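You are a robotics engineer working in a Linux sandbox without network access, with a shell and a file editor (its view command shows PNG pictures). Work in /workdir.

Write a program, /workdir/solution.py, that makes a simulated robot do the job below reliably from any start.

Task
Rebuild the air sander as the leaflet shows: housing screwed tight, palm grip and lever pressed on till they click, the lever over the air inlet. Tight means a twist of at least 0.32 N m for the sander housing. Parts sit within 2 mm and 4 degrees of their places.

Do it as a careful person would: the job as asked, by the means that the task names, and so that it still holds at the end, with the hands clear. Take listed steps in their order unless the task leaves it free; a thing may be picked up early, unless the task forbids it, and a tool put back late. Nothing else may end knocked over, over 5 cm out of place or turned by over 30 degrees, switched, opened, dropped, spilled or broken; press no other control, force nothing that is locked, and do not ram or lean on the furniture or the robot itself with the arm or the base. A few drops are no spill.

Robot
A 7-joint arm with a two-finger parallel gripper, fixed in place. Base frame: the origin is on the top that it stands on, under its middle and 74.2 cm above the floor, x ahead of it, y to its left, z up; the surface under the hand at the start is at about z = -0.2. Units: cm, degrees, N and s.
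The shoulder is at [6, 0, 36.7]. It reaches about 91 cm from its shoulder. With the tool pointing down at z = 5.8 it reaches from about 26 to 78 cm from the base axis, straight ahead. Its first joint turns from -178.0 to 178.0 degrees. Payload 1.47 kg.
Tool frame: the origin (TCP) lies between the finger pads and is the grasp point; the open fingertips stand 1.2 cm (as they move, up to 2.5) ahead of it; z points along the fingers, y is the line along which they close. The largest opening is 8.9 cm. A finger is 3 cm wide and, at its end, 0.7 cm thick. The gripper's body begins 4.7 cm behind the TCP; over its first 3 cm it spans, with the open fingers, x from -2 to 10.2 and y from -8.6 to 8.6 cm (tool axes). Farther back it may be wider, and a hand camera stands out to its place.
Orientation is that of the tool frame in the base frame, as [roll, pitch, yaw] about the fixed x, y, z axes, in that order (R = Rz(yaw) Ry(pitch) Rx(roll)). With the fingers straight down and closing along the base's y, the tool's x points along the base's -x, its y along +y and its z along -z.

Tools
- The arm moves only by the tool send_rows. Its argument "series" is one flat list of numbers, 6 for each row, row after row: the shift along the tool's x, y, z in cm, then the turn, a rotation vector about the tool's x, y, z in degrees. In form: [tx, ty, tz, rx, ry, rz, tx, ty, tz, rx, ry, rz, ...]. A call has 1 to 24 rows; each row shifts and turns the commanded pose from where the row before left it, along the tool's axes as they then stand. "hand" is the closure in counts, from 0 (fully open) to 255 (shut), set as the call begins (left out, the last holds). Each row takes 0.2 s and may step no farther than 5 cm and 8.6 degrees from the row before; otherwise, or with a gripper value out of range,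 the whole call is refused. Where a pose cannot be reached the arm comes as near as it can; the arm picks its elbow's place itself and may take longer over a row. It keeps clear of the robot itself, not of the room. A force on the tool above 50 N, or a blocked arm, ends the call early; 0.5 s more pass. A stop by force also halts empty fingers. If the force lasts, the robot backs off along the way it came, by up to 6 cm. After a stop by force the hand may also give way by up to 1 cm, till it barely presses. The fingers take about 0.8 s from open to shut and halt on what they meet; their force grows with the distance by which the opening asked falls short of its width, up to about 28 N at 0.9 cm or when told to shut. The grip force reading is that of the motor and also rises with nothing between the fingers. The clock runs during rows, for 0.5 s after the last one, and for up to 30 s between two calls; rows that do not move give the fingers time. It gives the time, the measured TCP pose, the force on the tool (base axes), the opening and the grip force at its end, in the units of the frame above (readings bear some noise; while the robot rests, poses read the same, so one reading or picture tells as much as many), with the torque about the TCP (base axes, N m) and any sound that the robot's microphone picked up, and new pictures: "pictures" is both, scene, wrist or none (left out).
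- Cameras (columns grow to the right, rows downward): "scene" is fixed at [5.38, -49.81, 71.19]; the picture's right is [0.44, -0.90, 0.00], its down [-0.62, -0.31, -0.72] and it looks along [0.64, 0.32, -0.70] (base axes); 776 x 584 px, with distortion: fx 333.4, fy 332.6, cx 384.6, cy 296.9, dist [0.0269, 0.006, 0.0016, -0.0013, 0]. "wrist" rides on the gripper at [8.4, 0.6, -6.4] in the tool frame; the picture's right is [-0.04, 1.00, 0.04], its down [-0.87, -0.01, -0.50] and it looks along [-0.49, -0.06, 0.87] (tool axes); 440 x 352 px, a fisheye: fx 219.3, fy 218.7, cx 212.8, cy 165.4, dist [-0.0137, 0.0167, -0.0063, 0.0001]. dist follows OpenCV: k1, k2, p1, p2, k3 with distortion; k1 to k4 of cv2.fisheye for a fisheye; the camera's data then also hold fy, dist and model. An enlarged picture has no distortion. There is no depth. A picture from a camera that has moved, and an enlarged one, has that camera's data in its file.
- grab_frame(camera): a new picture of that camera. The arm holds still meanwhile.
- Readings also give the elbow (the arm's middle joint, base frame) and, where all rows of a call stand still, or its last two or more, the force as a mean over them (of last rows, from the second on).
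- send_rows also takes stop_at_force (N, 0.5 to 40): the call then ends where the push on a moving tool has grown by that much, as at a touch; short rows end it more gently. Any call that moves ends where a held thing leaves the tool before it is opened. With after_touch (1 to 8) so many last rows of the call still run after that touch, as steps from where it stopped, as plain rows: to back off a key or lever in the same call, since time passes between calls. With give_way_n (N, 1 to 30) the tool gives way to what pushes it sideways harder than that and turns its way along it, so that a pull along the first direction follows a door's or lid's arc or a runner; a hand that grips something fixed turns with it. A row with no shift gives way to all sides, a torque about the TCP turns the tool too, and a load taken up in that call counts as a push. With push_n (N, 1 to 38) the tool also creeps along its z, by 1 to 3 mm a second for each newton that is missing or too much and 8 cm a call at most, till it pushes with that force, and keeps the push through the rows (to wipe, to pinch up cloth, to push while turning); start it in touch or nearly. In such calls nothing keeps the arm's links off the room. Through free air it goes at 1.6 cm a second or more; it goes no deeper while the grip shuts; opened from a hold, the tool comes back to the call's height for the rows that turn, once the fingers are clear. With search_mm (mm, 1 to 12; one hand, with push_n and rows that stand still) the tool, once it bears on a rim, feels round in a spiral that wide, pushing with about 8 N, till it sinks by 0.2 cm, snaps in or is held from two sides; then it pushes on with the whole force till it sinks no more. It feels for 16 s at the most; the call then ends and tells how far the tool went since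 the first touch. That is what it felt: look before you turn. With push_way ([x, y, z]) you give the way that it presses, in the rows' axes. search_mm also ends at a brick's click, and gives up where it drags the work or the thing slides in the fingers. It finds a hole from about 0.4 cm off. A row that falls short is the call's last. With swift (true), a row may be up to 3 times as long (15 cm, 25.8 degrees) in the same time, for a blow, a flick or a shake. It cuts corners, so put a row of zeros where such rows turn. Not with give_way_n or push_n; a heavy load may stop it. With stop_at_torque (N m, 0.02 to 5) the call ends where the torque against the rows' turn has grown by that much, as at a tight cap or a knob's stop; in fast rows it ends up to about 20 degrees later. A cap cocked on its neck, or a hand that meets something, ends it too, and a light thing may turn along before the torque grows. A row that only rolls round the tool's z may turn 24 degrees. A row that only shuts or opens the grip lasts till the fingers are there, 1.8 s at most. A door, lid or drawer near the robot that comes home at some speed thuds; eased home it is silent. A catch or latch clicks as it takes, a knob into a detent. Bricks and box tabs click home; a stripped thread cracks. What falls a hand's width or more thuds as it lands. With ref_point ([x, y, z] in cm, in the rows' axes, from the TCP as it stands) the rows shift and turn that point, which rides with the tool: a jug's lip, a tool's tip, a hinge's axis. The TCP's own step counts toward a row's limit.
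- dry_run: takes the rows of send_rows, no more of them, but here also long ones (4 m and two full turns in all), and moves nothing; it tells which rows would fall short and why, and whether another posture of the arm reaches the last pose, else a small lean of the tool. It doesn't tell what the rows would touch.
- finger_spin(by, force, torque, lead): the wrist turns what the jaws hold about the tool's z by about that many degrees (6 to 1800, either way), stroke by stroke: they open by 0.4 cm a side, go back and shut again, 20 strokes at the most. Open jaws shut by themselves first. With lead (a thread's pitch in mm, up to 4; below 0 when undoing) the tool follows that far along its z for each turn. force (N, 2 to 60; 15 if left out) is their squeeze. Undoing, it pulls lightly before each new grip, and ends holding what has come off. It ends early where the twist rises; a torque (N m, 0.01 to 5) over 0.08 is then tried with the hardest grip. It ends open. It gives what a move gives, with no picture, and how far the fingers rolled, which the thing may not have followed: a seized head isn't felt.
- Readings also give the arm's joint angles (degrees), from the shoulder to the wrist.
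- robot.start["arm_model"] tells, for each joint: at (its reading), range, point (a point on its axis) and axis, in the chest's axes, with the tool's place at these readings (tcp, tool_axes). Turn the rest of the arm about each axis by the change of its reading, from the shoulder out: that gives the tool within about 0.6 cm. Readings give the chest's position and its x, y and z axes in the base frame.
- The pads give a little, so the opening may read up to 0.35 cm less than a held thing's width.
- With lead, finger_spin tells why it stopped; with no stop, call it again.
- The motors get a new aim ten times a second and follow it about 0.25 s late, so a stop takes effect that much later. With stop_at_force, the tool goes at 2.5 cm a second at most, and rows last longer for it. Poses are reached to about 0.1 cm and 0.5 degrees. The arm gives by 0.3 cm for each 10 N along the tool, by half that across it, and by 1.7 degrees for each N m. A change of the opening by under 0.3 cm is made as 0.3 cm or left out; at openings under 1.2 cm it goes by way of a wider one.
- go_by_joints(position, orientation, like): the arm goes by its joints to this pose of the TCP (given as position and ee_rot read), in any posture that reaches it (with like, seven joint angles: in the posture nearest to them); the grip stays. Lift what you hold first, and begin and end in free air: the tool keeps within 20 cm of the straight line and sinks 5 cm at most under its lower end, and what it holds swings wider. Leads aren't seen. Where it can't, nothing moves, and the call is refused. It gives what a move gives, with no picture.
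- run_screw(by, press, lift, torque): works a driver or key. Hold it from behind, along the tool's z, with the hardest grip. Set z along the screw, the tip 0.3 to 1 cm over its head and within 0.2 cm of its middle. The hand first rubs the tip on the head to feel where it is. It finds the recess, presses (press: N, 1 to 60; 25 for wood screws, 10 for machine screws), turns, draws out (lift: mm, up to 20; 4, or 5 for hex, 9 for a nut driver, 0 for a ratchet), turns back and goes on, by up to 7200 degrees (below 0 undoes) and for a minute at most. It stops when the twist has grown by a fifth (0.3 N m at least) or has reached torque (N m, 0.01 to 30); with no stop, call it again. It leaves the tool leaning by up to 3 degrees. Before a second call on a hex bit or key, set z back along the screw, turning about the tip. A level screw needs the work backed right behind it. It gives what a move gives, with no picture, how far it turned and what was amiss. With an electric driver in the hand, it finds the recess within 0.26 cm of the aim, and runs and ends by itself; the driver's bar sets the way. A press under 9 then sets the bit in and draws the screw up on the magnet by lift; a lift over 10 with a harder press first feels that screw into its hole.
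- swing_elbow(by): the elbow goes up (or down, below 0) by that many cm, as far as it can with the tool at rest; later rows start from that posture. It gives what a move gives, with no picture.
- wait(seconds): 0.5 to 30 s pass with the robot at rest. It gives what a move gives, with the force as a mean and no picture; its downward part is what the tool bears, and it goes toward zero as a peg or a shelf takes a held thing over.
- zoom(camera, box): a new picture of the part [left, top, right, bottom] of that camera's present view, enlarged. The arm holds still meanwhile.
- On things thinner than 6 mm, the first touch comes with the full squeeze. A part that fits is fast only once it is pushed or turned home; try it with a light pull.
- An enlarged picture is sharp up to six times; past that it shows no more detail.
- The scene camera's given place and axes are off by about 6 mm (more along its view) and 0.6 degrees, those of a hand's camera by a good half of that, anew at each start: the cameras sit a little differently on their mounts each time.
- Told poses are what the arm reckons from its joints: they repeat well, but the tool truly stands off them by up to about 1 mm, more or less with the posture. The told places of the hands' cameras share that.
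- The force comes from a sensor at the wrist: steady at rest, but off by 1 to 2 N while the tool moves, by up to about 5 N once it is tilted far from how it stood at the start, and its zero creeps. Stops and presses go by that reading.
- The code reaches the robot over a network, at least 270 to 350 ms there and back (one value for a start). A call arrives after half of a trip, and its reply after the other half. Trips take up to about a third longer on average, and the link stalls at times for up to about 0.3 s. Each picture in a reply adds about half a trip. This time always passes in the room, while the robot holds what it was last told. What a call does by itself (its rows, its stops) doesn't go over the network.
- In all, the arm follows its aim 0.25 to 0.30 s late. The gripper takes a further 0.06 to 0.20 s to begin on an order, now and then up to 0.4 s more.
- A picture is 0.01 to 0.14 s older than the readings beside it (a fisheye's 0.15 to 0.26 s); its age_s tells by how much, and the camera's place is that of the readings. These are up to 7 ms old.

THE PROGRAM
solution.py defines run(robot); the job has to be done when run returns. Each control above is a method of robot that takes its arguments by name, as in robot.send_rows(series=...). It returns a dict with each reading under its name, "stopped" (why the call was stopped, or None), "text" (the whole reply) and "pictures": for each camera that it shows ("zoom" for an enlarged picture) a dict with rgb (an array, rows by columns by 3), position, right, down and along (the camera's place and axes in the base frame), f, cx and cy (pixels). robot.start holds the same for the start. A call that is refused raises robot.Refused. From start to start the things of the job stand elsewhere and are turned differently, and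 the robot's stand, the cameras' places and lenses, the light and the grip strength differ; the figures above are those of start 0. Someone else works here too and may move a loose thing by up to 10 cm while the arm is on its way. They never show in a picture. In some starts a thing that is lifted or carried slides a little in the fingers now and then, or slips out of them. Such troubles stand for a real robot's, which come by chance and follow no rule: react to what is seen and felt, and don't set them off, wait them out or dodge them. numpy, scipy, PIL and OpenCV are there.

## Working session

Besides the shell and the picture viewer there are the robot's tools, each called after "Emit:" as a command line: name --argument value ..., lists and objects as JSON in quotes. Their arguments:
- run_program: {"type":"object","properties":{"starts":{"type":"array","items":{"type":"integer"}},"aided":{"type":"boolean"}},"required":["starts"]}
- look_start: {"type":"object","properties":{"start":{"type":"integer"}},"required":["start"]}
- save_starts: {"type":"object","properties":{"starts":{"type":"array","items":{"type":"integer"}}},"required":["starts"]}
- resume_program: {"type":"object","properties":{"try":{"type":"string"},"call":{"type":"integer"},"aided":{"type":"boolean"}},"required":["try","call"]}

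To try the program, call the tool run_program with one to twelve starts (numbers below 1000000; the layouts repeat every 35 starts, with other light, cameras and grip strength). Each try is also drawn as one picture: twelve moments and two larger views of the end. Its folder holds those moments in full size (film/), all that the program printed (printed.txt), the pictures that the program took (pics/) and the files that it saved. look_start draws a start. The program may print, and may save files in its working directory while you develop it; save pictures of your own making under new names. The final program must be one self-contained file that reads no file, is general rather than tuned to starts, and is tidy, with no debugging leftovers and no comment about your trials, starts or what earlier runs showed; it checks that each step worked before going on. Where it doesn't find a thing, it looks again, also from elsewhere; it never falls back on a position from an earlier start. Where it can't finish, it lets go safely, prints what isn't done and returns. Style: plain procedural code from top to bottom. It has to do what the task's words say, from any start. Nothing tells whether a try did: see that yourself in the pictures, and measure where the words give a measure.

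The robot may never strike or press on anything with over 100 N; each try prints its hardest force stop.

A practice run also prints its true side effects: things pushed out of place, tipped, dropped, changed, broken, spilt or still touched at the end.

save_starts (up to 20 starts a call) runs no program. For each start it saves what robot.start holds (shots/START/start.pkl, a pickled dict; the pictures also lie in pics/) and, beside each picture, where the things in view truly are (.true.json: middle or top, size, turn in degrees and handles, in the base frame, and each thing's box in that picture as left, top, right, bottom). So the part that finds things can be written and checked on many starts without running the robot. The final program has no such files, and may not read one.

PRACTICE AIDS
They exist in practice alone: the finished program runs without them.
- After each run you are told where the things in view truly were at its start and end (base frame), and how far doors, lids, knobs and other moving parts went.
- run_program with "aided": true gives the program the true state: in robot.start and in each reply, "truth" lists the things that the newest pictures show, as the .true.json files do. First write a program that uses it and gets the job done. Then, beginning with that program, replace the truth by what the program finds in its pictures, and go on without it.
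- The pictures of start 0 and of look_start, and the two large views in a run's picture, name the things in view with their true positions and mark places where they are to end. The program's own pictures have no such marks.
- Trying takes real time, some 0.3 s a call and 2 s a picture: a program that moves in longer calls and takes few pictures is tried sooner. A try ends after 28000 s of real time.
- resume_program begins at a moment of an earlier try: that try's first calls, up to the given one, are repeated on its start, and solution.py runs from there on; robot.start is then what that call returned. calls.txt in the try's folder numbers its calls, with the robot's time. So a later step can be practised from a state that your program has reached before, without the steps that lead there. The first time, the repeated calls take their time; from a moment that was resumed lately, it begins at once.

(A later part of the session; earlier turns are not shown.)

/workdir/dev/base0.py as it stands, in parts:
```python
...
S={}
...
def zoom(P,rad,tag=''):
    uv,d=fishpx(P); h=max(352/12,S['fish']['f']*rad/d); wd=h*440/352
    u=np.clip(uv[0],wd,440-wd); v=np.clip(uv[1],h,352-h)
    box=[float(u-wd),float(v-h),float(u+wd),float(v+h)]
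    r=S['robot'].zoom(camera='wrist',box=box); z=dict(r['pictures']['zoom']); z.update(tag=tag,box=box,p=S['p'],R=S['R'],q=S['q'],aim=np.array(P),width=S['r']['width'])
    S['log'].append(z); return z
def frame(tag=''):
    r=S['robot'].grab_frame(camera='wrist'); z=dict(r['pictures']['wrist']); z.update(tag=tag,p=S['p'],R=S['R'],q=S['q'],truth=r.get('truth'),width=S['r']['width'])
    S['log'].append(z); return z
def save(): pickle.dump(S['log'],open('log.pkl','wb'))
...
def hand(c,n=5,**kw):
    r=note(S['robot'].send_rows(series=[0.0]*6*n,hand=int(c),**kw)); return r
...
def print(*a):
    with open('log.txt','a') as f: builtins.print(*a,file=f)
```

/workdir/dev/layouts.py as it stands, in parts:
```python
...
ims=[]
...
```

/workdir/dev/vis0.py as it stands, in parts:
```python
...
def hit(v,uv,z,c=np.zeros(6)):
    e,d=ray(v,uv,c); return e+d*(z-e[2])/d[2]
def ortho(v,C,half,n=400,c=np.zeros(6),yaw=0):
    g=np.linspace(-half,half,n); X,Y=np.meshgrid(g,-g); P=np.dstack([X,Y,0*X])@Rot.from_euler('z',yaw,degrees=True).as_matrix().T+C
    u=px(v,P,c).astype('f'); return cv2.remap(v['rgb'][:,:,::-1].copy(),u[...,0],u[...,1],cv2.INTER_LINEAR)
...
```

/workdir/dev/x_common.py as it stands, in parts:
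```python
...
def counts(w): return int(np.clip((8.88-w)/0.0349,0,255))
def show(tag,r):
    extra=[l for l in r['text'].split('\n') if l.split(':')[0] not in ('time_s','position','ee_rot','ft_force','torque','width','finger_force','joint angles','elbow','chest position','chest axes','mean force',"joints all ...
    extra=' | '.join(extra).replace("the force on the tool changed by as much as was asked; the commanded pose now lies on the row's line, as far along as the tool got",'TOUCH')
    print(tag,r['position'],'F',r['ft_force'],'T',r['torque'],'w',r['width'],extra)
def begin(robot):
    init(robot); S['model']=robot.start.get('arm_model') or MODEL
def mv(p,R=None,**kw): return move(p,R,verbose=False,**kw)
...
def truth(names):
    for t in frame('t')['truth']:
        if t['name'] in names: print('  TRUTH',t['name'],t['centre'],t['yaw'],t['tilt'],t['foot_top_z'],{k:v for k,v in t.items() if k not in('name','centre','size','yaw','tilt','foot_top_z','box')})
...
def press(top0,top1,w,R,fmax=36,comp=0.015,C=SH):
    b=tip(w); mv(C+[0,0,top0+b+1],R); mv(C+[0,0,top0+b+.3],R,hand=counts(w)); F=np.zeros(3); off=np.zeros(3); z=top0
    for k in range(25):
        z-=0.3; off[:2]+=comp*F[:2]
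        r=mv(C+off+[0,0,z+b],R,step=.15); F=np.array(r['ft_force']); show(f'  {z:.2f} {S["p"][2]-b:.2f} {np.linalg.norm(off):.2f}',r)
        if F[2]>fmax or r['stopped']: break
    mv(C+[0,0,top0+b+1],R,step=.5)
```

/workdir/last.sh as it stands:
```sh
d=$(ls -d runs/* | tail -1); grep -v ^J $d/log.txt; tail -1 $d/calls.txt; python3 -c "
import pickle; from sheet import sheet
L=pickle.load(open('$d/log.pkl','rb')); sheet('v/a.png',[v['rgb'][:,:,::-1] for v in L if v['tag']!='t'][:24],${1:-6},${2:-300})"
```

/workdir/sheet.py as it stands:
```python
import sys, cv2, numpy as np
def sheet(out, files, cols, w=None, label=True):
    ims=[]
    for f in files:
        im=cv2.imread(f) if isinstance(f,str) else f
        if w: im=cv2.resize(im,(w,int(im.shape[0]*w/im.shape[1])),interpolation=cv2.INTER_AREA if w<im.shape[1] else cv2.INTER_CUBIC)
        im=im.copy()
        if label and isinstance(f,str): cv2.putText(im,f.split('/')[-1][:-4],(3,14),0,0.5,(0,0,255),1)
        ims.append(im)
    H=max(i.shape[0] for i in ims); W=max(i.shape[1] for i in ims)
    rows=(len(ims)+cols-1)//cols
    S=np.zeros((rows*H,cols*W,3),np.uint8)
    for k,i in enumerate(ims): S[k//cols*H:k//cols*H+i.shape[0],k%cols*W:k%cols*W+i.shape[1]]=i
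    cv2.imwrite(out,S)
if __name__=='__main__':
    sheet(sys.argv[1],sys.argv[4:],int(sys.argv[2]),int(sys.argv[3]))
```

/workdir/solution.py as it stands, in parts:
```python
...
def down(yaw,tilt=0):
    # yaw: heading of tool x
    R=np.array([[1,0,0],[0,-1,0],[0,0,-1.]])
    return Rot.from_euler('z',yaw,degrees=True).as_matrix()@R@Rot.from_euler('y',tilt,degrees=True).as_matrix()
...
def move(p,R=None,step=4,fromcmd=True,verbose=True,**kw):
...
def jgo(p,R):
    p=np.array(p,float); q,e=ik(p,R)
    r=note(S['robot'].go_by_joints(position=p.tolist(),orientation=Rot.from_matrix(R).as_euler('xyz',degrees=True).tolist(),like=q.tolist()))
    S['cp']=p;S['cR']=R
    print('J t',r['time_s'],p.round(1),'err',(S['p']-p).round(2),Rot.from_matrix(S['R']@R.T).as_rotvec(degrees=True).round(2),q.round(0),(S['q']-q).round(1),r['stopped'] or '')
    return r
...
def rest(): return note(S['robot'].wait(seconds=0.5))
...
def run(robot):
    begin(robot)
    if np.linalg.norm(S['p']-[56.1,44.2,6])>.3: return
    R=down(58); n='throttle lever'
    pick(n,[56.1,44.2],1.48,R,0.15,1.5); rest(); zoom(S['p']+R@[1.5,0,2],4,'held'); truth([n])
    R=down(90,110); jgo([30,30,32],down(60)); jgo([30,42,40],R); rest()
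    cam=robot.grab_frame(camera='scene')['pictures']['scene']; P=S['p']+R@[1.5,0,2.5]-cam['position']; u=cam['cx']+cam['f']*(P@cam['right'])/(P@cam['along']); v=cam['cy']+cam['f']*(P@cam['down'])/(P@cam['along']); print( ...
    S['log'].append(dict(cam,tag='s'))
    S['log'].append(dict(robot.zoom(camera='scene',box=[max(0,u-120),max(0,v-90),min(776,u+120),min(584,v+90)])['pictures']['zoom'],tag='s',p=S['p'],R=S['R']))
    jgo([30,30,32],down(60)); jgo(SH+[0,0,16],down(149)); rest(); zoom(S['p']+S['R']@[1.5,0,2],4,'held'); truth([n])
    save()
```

View /workdir/v/a.png

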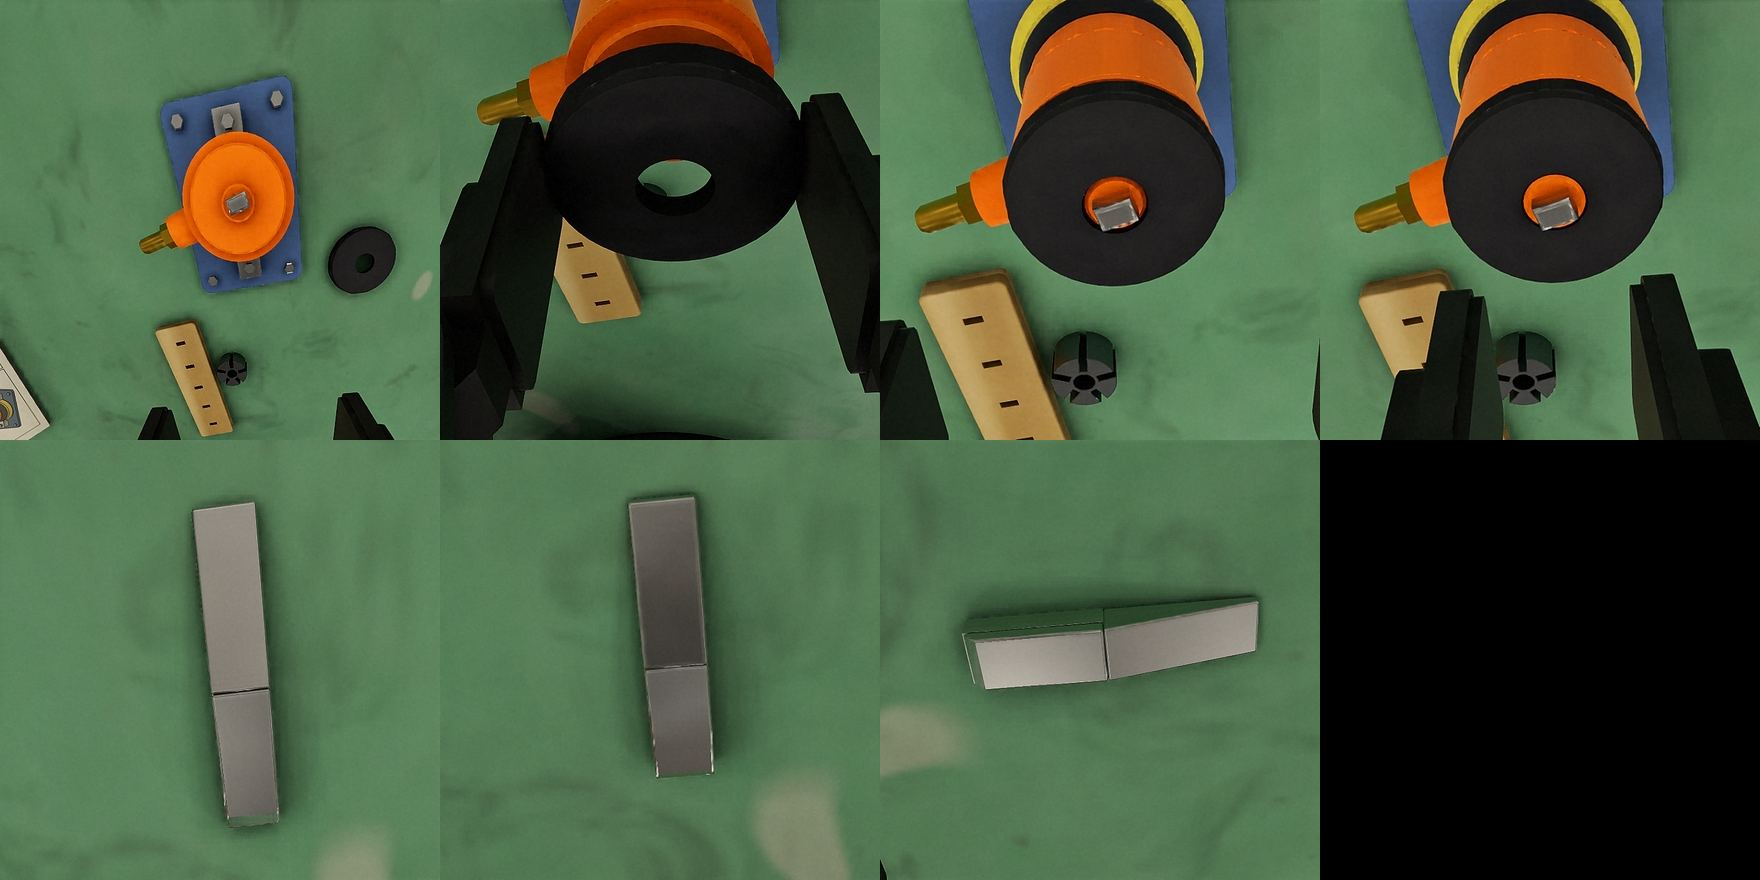

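```bash
cd /workdir && python3 - <<'E'
s=open('solution.py').read()
s=s.replace("R=down(90,110); jgo([30,30,32],down(60)); jgo([30,42,40],R); rest()","R=down(110,95); jgo([48,10,30],down(110)); move([48,24,40],R); rest()")
s=s.replace("jgo([30,30,32],down(60)); jgo(SH","move([48,10,30],down(110)); jgo([48,10,30],down(110)); jgo(SH+[0,0,25],down(149)); jgo(SH").replace("u-120","u-64").replace("u+120","u+64").replace("v-90","v-48").replace("v+90","v+48")
open('solution.py','w').write(s)
E
```

```text
(no output)
```

Emit:
resume_program --try "019_start11" --call 478 --aided true

```text
start 11: the program ran to its end; ended at 769 s after 26 calls; force stops 0; side effects: sander lever is still touched; picture: runs/021_start11/film.png
truly, at the start (base frame, cm): large bearing middle [34.5, 38.0, -0.2], turned -74.0 degrees; lower end plate middle [28.2, 44.7, 0.1], turned 28.0 degrees; slotted rotor middle [34.7, 26.2, 0.3], turned 104.0 degrees; motor cylinder middle [35.1, 18.7, 0.3], turned 87.0 degrees; rotor vane middle [21.8, 22.1, 0.6], turned 142.0 degrees; rotor vane middle [23.6, 24.3, 0.6], turned -39.0 degrees; rotor vane middle [25.3, 26.4, 0.6], turned 142.0 degrees; rotor vane middle [27.1, 28.6, 0.6], turned -39.0 degrees; rotor vane middle [28.8, 30.8, 0.6], turned -39.0 degrees; upper end plate middle [55.8, 15.4, 0.0], turned 40.0 degrees; small bearing middle [59.1, 40.2, -0.2], turned -8.0 degrees; sander housing middle [45.8, 56.9, 1.4], turned 60.0 degrees; palm grip middle [44.9, 22.6, 0.0], turned 60.0 degrees; throttle lever middle [56.1, 44.2, -0.1], turned 58.0 degrees; vane holder middle [25.3, 26.4, -0.1], turned 51.0 degrees; leaflet middle [17.7, 58.9, 12.6], turned 43.0 degrees
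truly, at the end (base frame, cm): slotted rotor middle [29.5, 24.9, 0.3], turned 40.0 degrees; sander housing middle [40.5, 34.2, 6.5], turned 149.0 degrees; palm grip middle [41.9, 33.4, 9.1], turned 59.0 degrees; throttle lever middle [40.7, 34.2, 13.8], turned 149.0 degrees; vane holder middle [25.3, 26.4, -0.1], turned 51.0 degrees; leaflet middle [17.7, 58.9, 12.6], turned 43.0 degrees
```

```bash
cd /workdir && sh last.sh 2 700; grep ^J $(ls -d runs/* | tail -1)/log.txt
```

```text
 grip [55.28, 42.96, 2.07] F [-0.6, -0.5, 0.4] T [0.09, -0.09, 0.0] w 1.48 
  TRUTH throttle lever [56.1, 44.2, 13.8] 58.0 0 [13.3, 14.3] {}
t 757.4 to [48. 24. 40.] err [ 0.02 -0.01  0.02] [ 0.11 -0.01  0.1 ] q [2.5, 22.2, -4.8, 112.6, 79.0, 110.4, -136.1] F [0.5, 0.2, 0.5] w 1.48 
401.45113434382233 90.93971105867047
t 762.9 to [48. 10. 30.] err [0.03 0.05 0.07] [-0.03 -0.22 -0.1 ] q [14.6, -5.6, -1.1, 127.7, -0.2, 57.7, -96.3] F [-0.6, -0.3, -0.2] w 1.48 
  TRUTH throttle lever [40.7, 34.2, 13.8] 149.0 0 [13.3, 14.3] {}
504 769.1 s grab_frame
J t 736.9 [56.1 44.2 16. ] err [-0.01  0.02 -0.03] [-0.02 -0.22  0.2 ] [ 41.  50.   0.  71.   0.  59. -17.] [ 0.2 -0.2 -0.1  0.3 -0.1 -0.4 -0. ] 
J t 754.2 [48. 10. 30.] err [-0.02 -0.07  0.08] [ 0.28  0.1  -0.1 ] [ 13.  -5.   0. 128.   0.  58. -97.] [ 2.  -0.1 -2.1 -0.1  0.1  0.2  0. ] 
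J t 764.0 [48. 10. 30.] err [0.01 0.06 0.04] [ 0.13 -0.06 -0.1 ] [ 13.  -5.   0. 128.   0.  58. -97.] [ 1.1 -0.1 -1.1 -0.  -0.  -0.   0.2] 
J t 765.6 [41.9 33.4 25. ] err [-0.1   0.14  0.04] [-0.05 -0.09  0.1 ] [  43.    9.    0.  119.    0.   52. -106.] [-2.4 -0.   2.7 -0.1 -0.7  0.1  0.6] 
J t 767.0 [41.9 33.4 16. ] err [ 0.04 -0.01  0.  ] [-0.05 -0.09 -0.1 ] [  43.   18.    0.  123.    0.   38. -106.] [-0.3  0.   0.4  0.  -0.4 -0.   0.4] 
```

View /workdir/v/a.png

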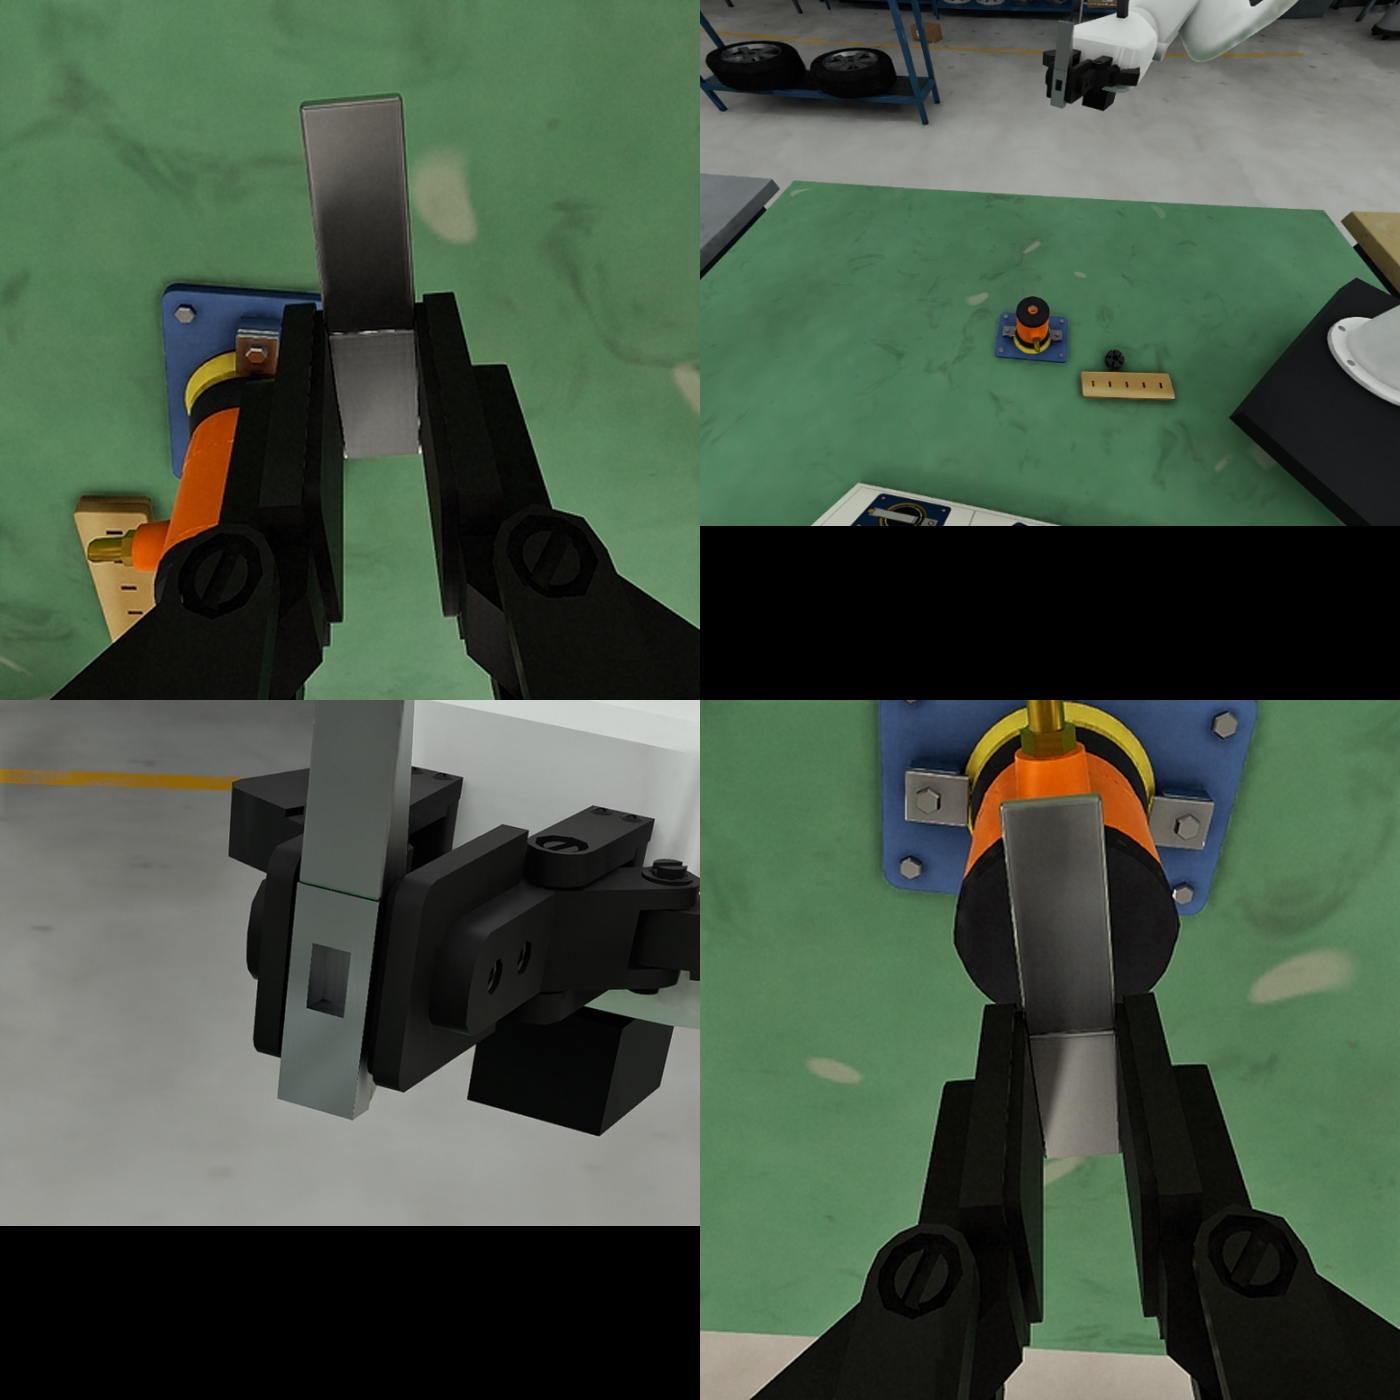

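```bash
cd /workdir && cat > dev/t7.py <<'E'
from vis0 import *
H=cv2.getPerspectiveTransform(np.float32([(298,883),(379,902),(277,1099),(353,1120)]),np.float32([(-.22,.74),(-.22,-.74),(-3.52,.74),(-3.52,-.74)]))
print(cv2.perspectiveTransform(np.float32([[(311,943),(350,953),(306,1008),(345,1018)]]),H).round(3))
c=np.load('dev/cal11.npy')[:6]
L=[v for v in pickle.load(open('runs/021_start11/log.pkl','rb')) if v['tag']=='held']
v=L[1]; zb=v['p'][2]-2.5-.15
for uv,h in [((302,99),.2),((399,93),.2),((330,332),.97),((414,331),.97),((345,456),.97),((420,452),.97)]:
    print((v['R'].T@(hit(v,np.array(uv)*440/700,zb+h,c)-v['p'])).round(2))
L=[v for v in pickle.load(open('runs/019_start11/log.pkl','rb')) if v['tag']=='lever']
sheet('v/a.png',[ortho(v,np.array([56.1,44.2,z]),4,800,c,58)[280:520] for v in L for z in (-.6,.37)],2)
E
python3 -c "import sys; sys.path.insert(0,'dev'); exec(open('dev/t7.py').read())"
```

```text
[[[-1.031  0.395]
  [-1.037 -0.331]
  [-2.004  0.364]
  [-2.003 -0.374]]]
[ 5.12 -0.68  2.44]
[5.08 0.71 2.44]
[ 1.42 -0.65  1.68]
[1.31 0.7  1.68]
[-1.6  -0.69  1.68]
[-1.62  0.7   1.68]
```

View /workdir/v/a.png

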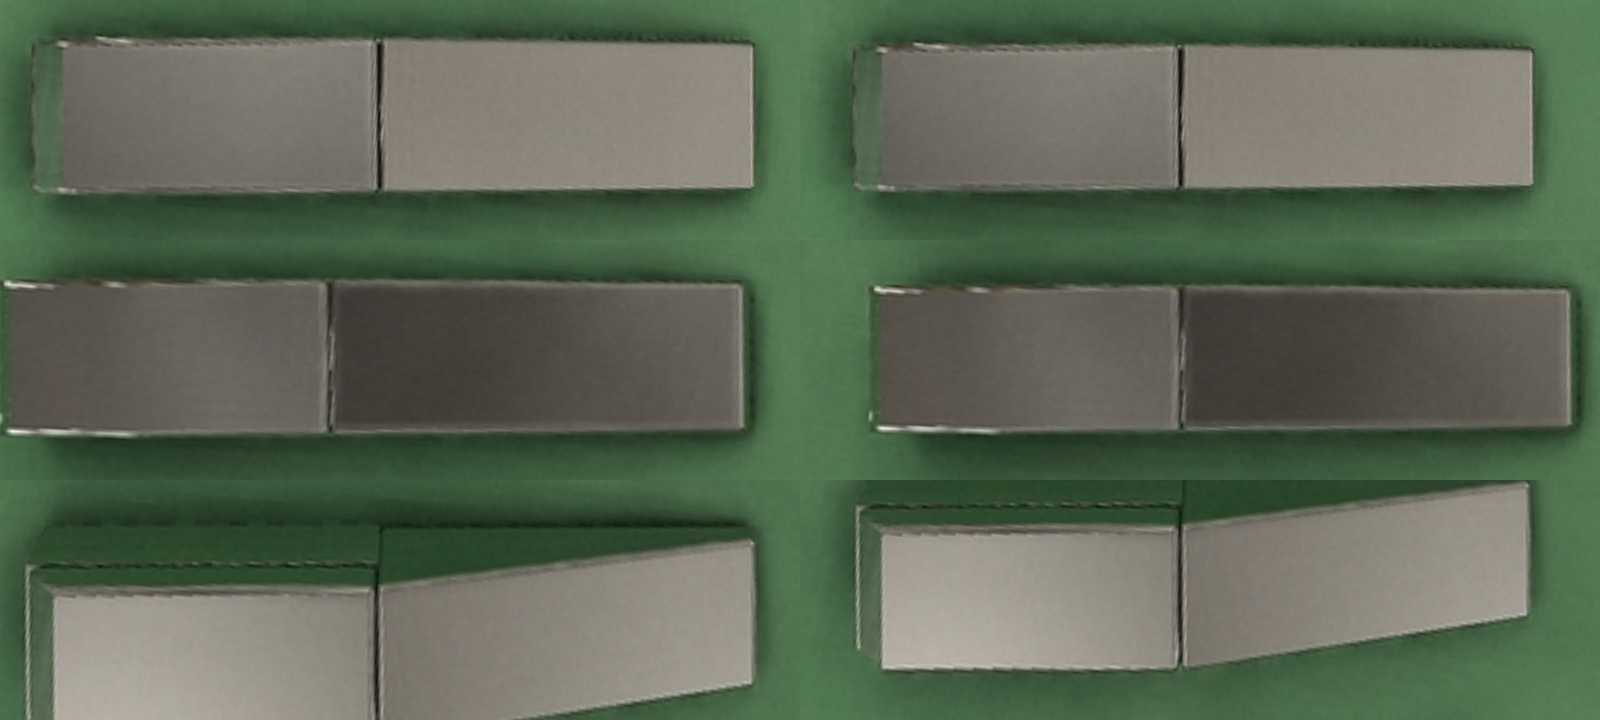

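```bash
cd /workdir
cat dev/base0.py dev/x_common.py > solution.py && cat >> solution.py <<'E'
def run(robot):
    begin(robot); n='throttle lever'
    if np.linalg.norm(S['p']-SH-[0,0,16])>.3 or S['r']['width']<1: return
    R=down(149); b=2.65; C=SH-0.07*R[:,0]
    jgo(C+[0,0,10.8+b],R); show('ins',mv(C+[0,0,9.3+b],R,stop_at_force=6)); print('bottom',S['p'][2]-b); truth([n]); rest(); zoom(SH+[0,0,10],4,'top')
    hand(counts(2.6),3); mv(SH+[0,0,16],R); rest(); zoom(SH+[0,0,10],4,'top'); truth([n])
    press(11.2,8,0.0,R); mv(SH+[0,0,16],R); rest(); zoom(SH+[0,0,10],4,'top'); truth([n,'palm grip','sander housing'])
    jgo([30,10,25],down(0)); rest(); frame('ped'); jgo([26,0,25],down(170)); rest(); frame('ped'); jgo([26,0,25],down(90)); rest(); frame('ped'); jgo([24,0,12],down(0)); rest(); frame('ped')
    save()
E
```

```text
(no output)
```

Emit:
resume_program --try "021_start11" --call 504 --aided true

```text
start 11: the program crashed; ended at 816 s after 35 calls; force stops 0; side effects: none; picture: runs/022_start11/film.png
truly, at the start (base frame, cm): large bearing middle [34.5, 38.0, -0.2], turned -74.0 degrees; lower end plate middle [28.2, 44.7, 0.1], turned 28.0 degrees; slotted rotor middle [34.7, 26.2, 0.3], turned 104.0 degrees; motor cylinder middle [35.1, 18.7, 0.3], turned 87.0 degrees; rotor vane middle [21.8, 22.1, 0.6], turned 142.0 degrees; rotor vane middle [23.6, 24.3, 0.6], turned -39.0 degrees; rotor vane middle [25.3, 26.4, 0.6], turned 142.0 degrees; rotor vane middle [27.1, 28.6, 0.6], turned -39.0 degrees; rotor vane middle [28.8, 30.8, 0.6], turned -39.0 degrees; upper end plate middle [55.8, 15.4, 0.0], turned 40.0 degrees; small bearing middle [59.1, 40.2, -0.2], turned -8.0 degrees; sander housing middle [45.8,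 56.9, 1.4], turned 60.0 degrees; palm grip middle [44.9, 22.6, 0.0], turned 60.0 degrees; throttle lever middle [56.1, 44.2, -0.1], turned 58.0 degrees; vane holder middle [25.3, 26.4, -0.1], turned 51.0 degrees; leaflet middle [17.7, 58.9, 12.6], turned 43.0 degrees
truly, at the end (base frame, cm): slotted rotor middle [29.5, 24.9, 0.3], turned 40.0 degrees; sander housing middle [40.5, 34.2, 6.5], turned 149.0 degrees; palm grip middle [41.9, 33.4, 9.1], turned 59.0 degrees; throttle lever middle [40.7, 34.2, 10.3], turned 149.0 degrees; vane holder middle [25.3, 26.4, -0.1], turned 51.0 degrees
Traceback (most recent call last):
  File "solution.py", line 118, in run
    jgo([30,10,25],down(0)); rest(); frame('ped'); jgo([26,0,25],down(170)); rest(); frame('ped'); jgo([26,0,25],down(90)); rest(); frame('ped'); jgo([24,0,12],down(0)); rest(); frame('ped')
                                                                                                                                                  ~~~^^^^^^^^^^^^^^^^^^^
  File "solution.py", line 69, in jgo
    r=note(S['robot'].go_by_joints(position=p.tolist(),orientation=Rot.from_matrix(R).as_euler('xyz',degrees=True).tolist(),like=q.tolist()))
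           ~~~~~~~~~~~~~~~~~~~~~~~^^^^^^^^^^^^^^^^^^^^^^^^^^^^^^^^^^^^^^^^^^^^^^^^^^^^^^^^^^^^^^^^^^^^^^^^^^^^^^^^^^^^^^^^^^^^^^^^^^^^^^^^^^
Refused: it found no way there; nothing moved
```

```bash
cd /workdir && sh last.sh 4 440; grep ^J $(ls -d runs/* | tail -1)/log.txt
```

```text
ins [41.97, 33.41, 12.59] F [-0.4, -0.3, 0.5] T [0.05, -0.03, 0.0] w 1.48 stopped in row 1: TOUCH
bottom 9.94
  TRUTH throttle lever [40.7, 34.2, 10.4] 149.0 0 [9.9, 10.9] {}
  TRUTH throttle lever [40.7, 34.2, 10.4] 149.0 0 [9.9, 10.9] {}
  10.90 10.85 0.00 [41.99, 33.37, 13.28] F [0.0, -0.1, 0.8] T [0.05, -0.03, -0.01] w 0.0 
  10.60 10.84 0.00 [42.01, 33.39, 13.27] F [-2.6, -2.4, 6.9] T [0.02, 0.01, 0.0] w 0.0 
  10.30 10.83 0.05 [42.01, 33.38, 13.26] F [-3.7, -3.5, 12.0] T [0.02, 0.08, 0.01] w 0.0 
  10.00 10.82 0.13 [42.01, 33.38, 13.25] F [-5.0, -4.1, 17.6] T [-0.04, 0.15, 0.02] w 0.0 
  9.70 10.75 0.23 [41.97, 33.37, 13.18] F [-6.7, -5.8, 21.7] T [-0.05, 0.16, 0.02] w 0.0 heard: snap
  9.40 10.75 0.36 [41.97, 33.36, 13.18] F [-7.8, -6.3, 27.0] T [-0.08, 0.2, 0.02] w 0.0 
  9.10 10.75 0.51 [41.97, 33.36, 13.18] F [-6.2, -6.1, 31.1] T [-0.08, 0.25, 0.04] w 0.0 
  8.80 10.74 0.64 [41.97, 33.36, 13.17] F [-7.5, -6.6, 36.3] T [-0.1, 0.27, 0.04] w 0.0 
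  TRUTH sander housing [40.5, 34.2, 6.5] 149.0 0 [2.7, 10.3] {}
  TRUTH palm grip [41.9, 33.4, 9.1] 59.0 0 [8.5, 9.7] {}
  TRUTH throttle lever [40.7, 34.2, 10.3] 149.0 0 [9.8, 10.7] {}
538 815.2 s grab_frame
J t 770.5 [42.  33.4 13.4] err [-0.02  0.03  0.02] [-0.05 -0.09 -0.1 ] [  43.   22.    0.  124.    0.   34. -106.] [-0.5 -0.   0.6  0.1 -0.6 -0.1  0.6] 
J t 802.7 [30. 10. 25.] err [-0.02  0.01  0.  ] [-0.  -0.1 -0.2] [ 23. -39.   0. 163.   0.  55.  23.] [-0.7 -0.2  0.8  0.1  0.6 -0.  -0.2] 
J t 809.2 [26.  0. 25.] err [-0.01  0.06  0.02] [ 0.2  -0.03  0.1 ] [   0.  -58.    0.  172.    0.   66. -170.] [ 2.4 -0.1 -2.7  0.  -2.2  0.1  1.8] 
J t 813.6 [26.  0. 25.] err [ 0.    0.06 -0.01] [0.1 0.  0.1] [ -0. -58.   0. 172.   0.  66. -90.] [ 1.2 -0.  -1.3  0.  -1.  -0.   0.8] Traceback (most recent call last):
  File "<string>", line 3, in <module>
    L=pickle.load(open('runs/022_start11/log.pkl','rb')); sheet('v/a.png',[v['rgb'][:,:,::-1] for v in L if v['tag']!='t'][:24],4,440)
                  ~~~~^^^^^^^^^^^^^^^^^^^^^^^^^^^^^^^^^
FileNotFoundError: [Errno 2] No such file or directory: 'runs/022_start11/log.pkl'
```

View /workdir/v/a.png

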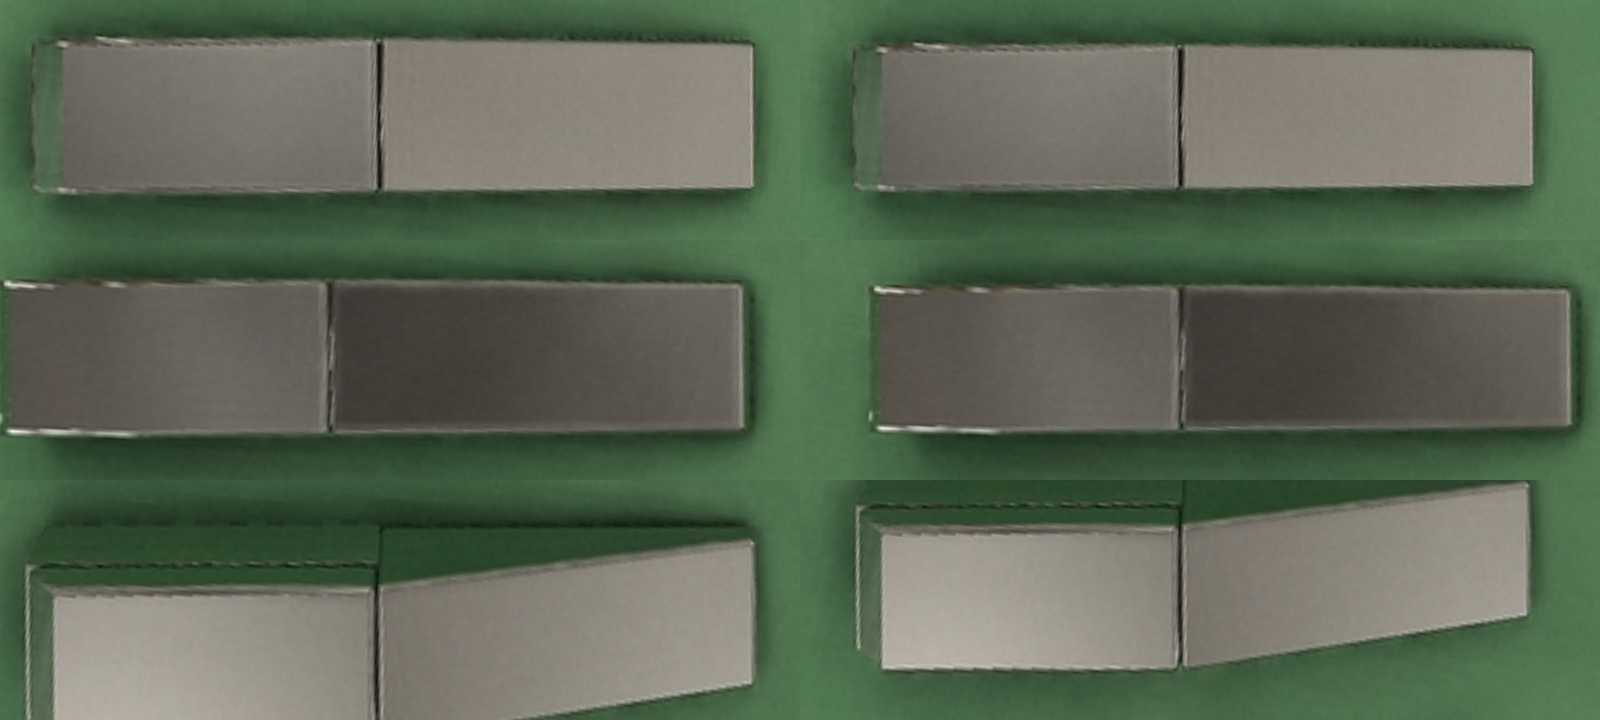

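```bash
cd /workdir; ls runs/022_start11/pics | tr '\n' ' '; f=$(ls runs/022_start11/pics/*.png | tail -5); python3 sheet.py v/a.png 3 520 $f shots/17/pics/000_scene.png
```

```text
570_wrist.json 570_wrist.png 574_wrist.json 574_wrist.png 576_zoom.json 576_zoom.png 580_zoom.json 580_zoom.png 581_wrist.json 581_wrist.png 595_zoom.json 595_zoom.png 596_wrist.json 596_wrist.png 599_wrist.json 599_wrist.png 602_wrist.json 602_wrist.png 606_wrist.json 606_wrist.png 
```

View /workdir/v/a.png

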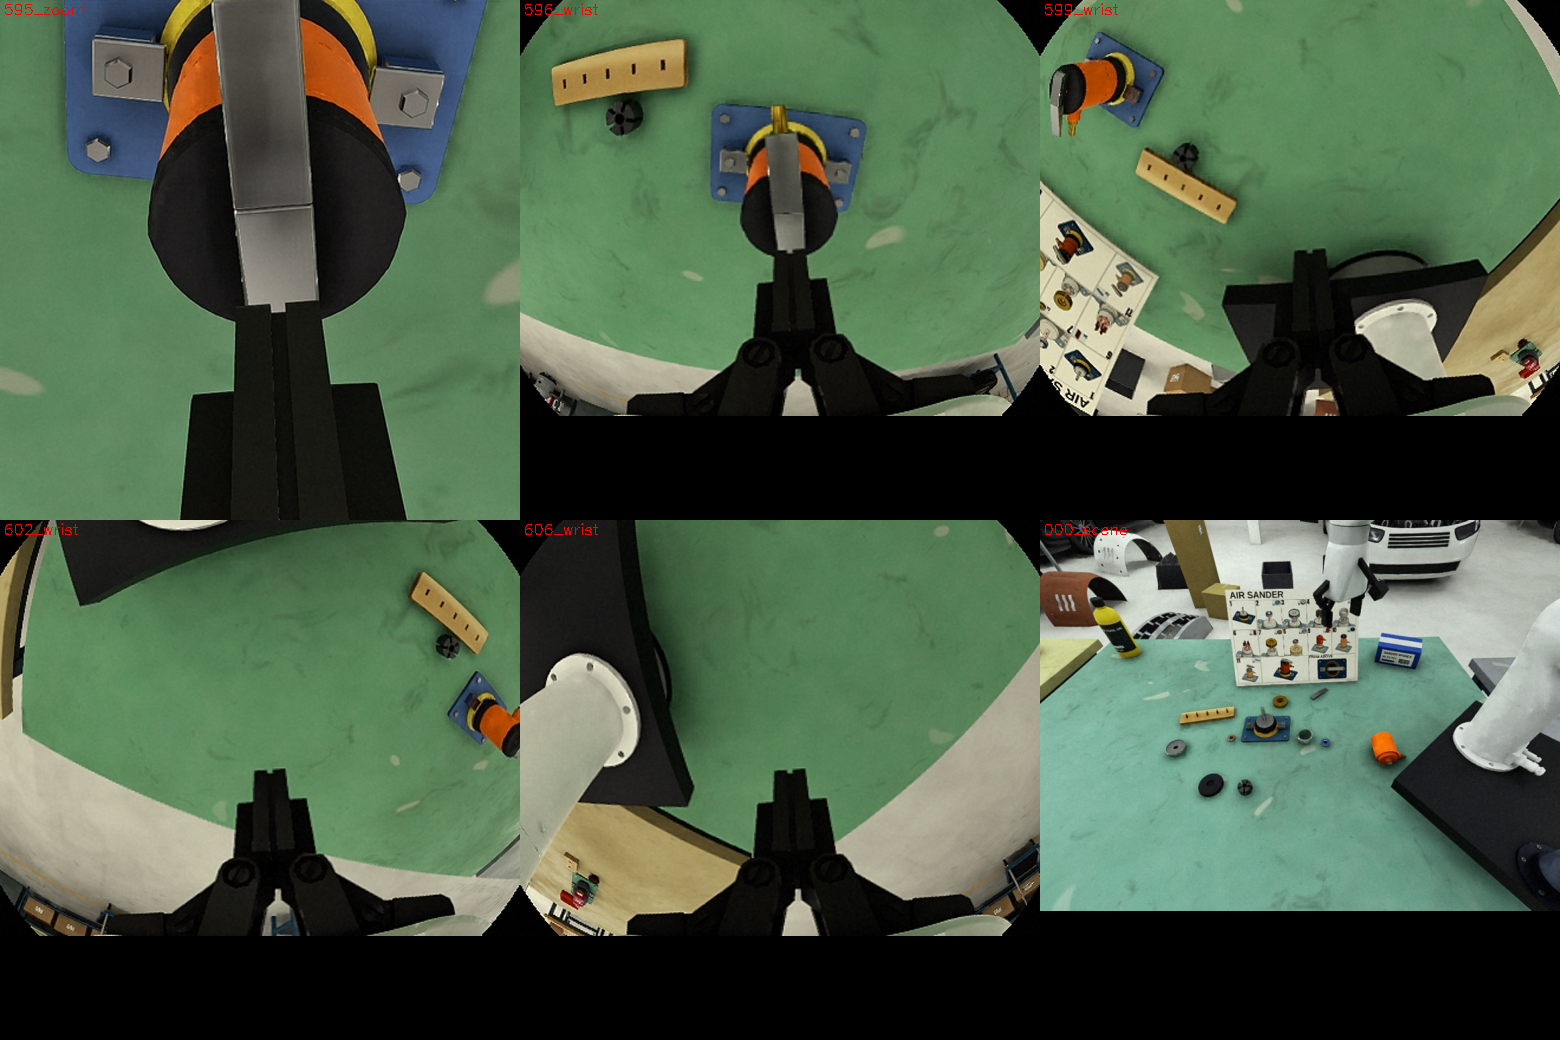

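```bash
cd /workdir && cat > dev/t8.py <<'E'
import json, numpy as np
from scipy.optimize import least_squares
def fp(v,P):
    A=np.array([v['right'],v['down'],v['along']]); c=A@(P-v['position']); rr=np.hypot(c[0],c[1]); th=np.arctan2(rr,c[2]); k=v['dist']; td=th*(1+k[0]*th**2+k[1]*th**4+k[2]*th**6+k[3]*th**8)
    return np.array([v['cx']+v['f']*td*c[0]/rr,v['cy']+v['fy']*td*c[1]/rr])
V={n:json.load(open(f'runs/022_start11/pics/{n}_wrist.json')) for n in (599,602,606)}; O={599:(1040,0),602:(0,520),606:(520,520)}
for o in [{599:(1487,275),602:(80,605),606:(688,806)},{599:(1482,260),602:(98,601),606:(693,787)}]:
    r=least_squares(lambda P:np.concatenate([fp(V[n],P)-(np.array(u)-O[n])/1.182 for n,u in o.items()]),[13,-13,10.]); print(r.x.round(1),r.fun.round(1))
r=least_squares(lambda P:fp(V[599],np.r_[P,10])-(np.array((1223,303))-O[599])/1.182,[13,13.]); print(r.x)
r=least_squares(lambda P:fp(V[606],np.r_[P,0])-(np.array((672,690))-O[606])/1.182,[13,13.]); print(r.x)
import glob
for s in range(35):
    T={}
    for f in glob.glob(f'shots/{s}/pics/*.true.json'):
        for t in json.load(open(f))['things']: T[(t['name'],tuple(t['centre']))]=t
    out=[]
    for t in T.values():
        c=t['centre']; r=np.hypot(c[0]-6,c[1])
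        if t['name'] in('leaflet','rotor vane') or 'box' in t['name'] or 'bottle' in t['name']: continue
        if t['name']=='vane holder':
            if r<29 or r>63: out.append(f"HOLDER({c[0]:.0f},{c[1]:.0f}) r{r:.0f} rel{(t['yaw']-np.degrees(np.arctan2(c[1],c[0]-6))+90)%180-90:.0f}")
        elif r<25 or r>68: out.append(f"{t['name'].split()[0] if t['name'][:2] not in ('sa','th') else t['name'].split()[1]}({c[0]:.0f},{c[1]:.0f}) r{r:.0f}"+(f" rel{(t['yaw']+(90 if t['name'][0]=='s' else 0)-np.degrees(np.arctan2(c[1],c[0]-6))+90)%180-90:.0f}" if t['name'][:2] in('sa','th') else ''))
    print(s,'; '.join(out))
E
python3 dev/t8.py
```

```text
[ 13.2 -13.8   9.1] [-2.9 -1.  -1.4  2.  -1.9 -0.1]
[ 13.1 -13.9   5.7] [-6.7 -0.9 -2.4  2.3 -0.7  1.6]
[14.00592741 21.08989017]
[11.6796973  -2.19823356]
0 motor(24,5) r18; housing(78,1) r72 rel84; HOLDER(33,-8) r28 rel13
1 palm(75,-13) r71
2 
3 lever(78,22) r76 rel-12
4 large(65,53) r79; housing(77,45) r84 rel-83; lever(63,39) r69 rel14
5 lower(48,56) r70; lever(67,49) r78 rel-6
6 slotted(25,16) r24; housing(54,48) r68 rel-84; palm(78,33) r80; lever(62,41) r70 rel-19
7 small(64,47) r74; housing(43,63) r73 rel14; lever(55,55) r74 rel-14
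8 palm(67,53) r81; HOLDER(21,21) r26 rel-29
9 upper(28,-6) r23; small(79,-13) r74; HOLDER(30,9) r26 rel-48
10 lower(45,69) r79; motor(66,55) r82; housing(68,37) r73 rel-11; lever(48,58) r71 rel-40
11 housing(46,57) r69 rel-85
12 large(56,48) r69; slotted(25,4) r20; palm(80,31) r80; lever(65,42) r73 rel-7; HOLDER(22,19) r25 rel29
13 slotted(56,64) r81; upper(54,52) r70; housing(31,65) r70 rel40
14 upper(52,68) r82; palm(20,11) r18
15 slotted(75,22) r72; lever(59,59) r79 rel5; HOLDER(31,15) r29 rel50
16 HOLDER(26,15) r25 rel1
17 lower(58,52) r74; housing(20,11) r18 rel-75
18 housing(50,62) r76 rel77; lever(60,51) r74 rel10
19 palm(73,46) r81; lever(62,50) r75 rel-5; HOLDER(27,12) r24 rel-18
20 slotted(26,11) r23; motor(63,37) r68; small(66,52) r79; lever(58,51) r73 rel-37
21 slotted(68,44) r76; lever(23,9) r19 rel18; HOLDER(69,29) r70 rel56
22 lower(57,46) r68; slotted(9,24) r25; housing(43,69) r78 rel-64; lever(52,57) r73 rel-50
23 lever(73,18) r70 rel3
24 motor(63,56) r80; palm(26,2) r20; lever(55,49) r69 rel-4
25 motor(24,9) r20; housing(82,13) r77 rel46
26 slotted(70,-26) r70; housing(21,1) r15 rel29; HOLDER(70,-12) r65 rel10
27 lever(22,9) r18 rel50
28 lower(25,13) r23; palm(77,13) r72; lever(68,28) r69 rel-50
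29 large(65,41) r72; lever(64,48) r76 rel-3
30 lower(29,-66) r70; HOLDER(45,-53) r66 rel37
31 lower(67,35) r70; small(87,7) r81; housing(21,4) r16 rel75; HOLDER(76,15) r72 rel11
32 
33 motor(50,58) r73; housing(64,47) r75 rel-35; lever(58,54) r75 rel3
34 HOLDER(58,-41) r67 rel18
```

```bash
cd /workdir && cat dev/layouts.py | head -30; cat > dev/t9.py <<'E'
import json, numpy as np, cv2, pickle, sys
sys.path.insert(0,'.'); from sheet import sheet
def proj(v,P):
    A=np.array([v['right'],v['down'],v['along']]); c=(P-v['position'])@A.T; k=v['dist']
    if len(k)==4:
        rr=np.hypot(c[...,0],c[...,1]); th=np.arctan2(rr,c[...,2]); s=th*(1+k[0]*th**2+k[1]*th**4+k[2]*th**6+k[3]*th**8)/rr
    else:
        r2=(c[...,0]**2+c[...,1]**2)/c[...,2]**2; s=(1+k[0]*r2+k[1]*r2**2)/np.maximum(c[...,2],1e-3)
    return (v['cx']+v['f']*s*c[...,0]).astype('f'),(v['cy']+v['fy']*s*c[...,1]).astype('f')
g=np.arange(-25,25,.125); Y,X=np.meshgrid(-g,-g+5); ims=[]
V=[pickle.load(open(f'shots/{s}/start.pkl','rb'))['pictures']['scene'] for s in (0,11,17,26,31)]
for n in (599,602,606):
    v=json.load(open(f'runs/022_start11/pics/{n}_wrist.json')); v['rgb']=cv2.imread(f'runs/022_start11/pics/{n}_wrist.png')[:,:,::-1]; V.append(v)
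for v in V:
    im=cv2.remap(v['rgb'][:,:,::-1].copy(),*proj(v,np.dstack([X,Y,0*X+10])),cv2.INTER_LINEAR); im=(255*(im/255)**.6).astype('u1')
    im[::80]=im[:,40::80]=(0,0,255); ims.append(im)
sheet('v/a.png',ims,4)
E
python3 dev/t9.py
```

```text
import pickle, numpy as np, cv2, json, sys
sys.path.insert(0,'.'); from sheet import sheet
def proj(p,P):
    c=(P-p['position'])@np.array([p['right'],p['down'],p['along']]).T
    k=p['dist']
    if p['model']=='fisheye':
        rr=np.hypot(c[...,0],c[...,1])+1e-9; th=np.arctan2(rr,c[...,2]); td=th*(1+k[0]*th**2+k[1]*th**4+k[2]*th**6+k[3]*th**8)
        u=p['cx']+p['f']*td*c[...,0]/rr; v=p['cy']+p['fy']*td*c[...,1]/rr; ok=th<1.0
    else:
        x=c[...,0]/c[...,2]; y=c[...,1]/c[...,2]; r2=x*x+y*y; d=1+k[0]*r2+k[1]*r2*r2
        u=p['cx']+p['f']*(x*d+2*k[2]*x*y+k[3]*(r2+2*x*x)); v=p['cy']+p['fy']*(y*d+k[2]*(r2+2*y*y)+2*k[3]*x*y); ok=(c[...,2]>0)&(r2<4)
    return np.where(ok,u,-9).astype('f'),np.where(ok,v,-9).astype('f')
ims=[]
res=0.5
xs=np.arange(115,-35,-res); ys=np.arange(95,-90,-res)
X,Y=np.meshgrid(xs,ys,indexing='ij')
for s in range(35):
    d=pickle.load(open(f'shots/{s}/start.pkl','rb'))
    P=np.dstack([X,Y,0*X])
    out=None
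    for c in ('scene','wrist'):
        p=d['pictures'][c]; u,v=proj(p,P); im=cv2.remap(p['rgb'][:,:,::-1].copy(),u,v,cv2.INTER_LINEAR)
        if out is None: out=im
        else:
            m=(u>0)&(u<439)&(v>0)&(v<205); out[m]=im[m]
    for c in ('scene','wrist'):
        for t in json.load(open(f'shots/{s}/pics/000_{c}.true.json'))['things']:
            x,y,_=t['centre']; 
            b=cv2.boxPoints((((95-y)/res,(115-x)/res),(t['size'][1]/res,t['size'][0]/res),-t['yaw']))
            cv2.polylines(out,[b.astype(np.int32)],True,(255,0,255),1)
```

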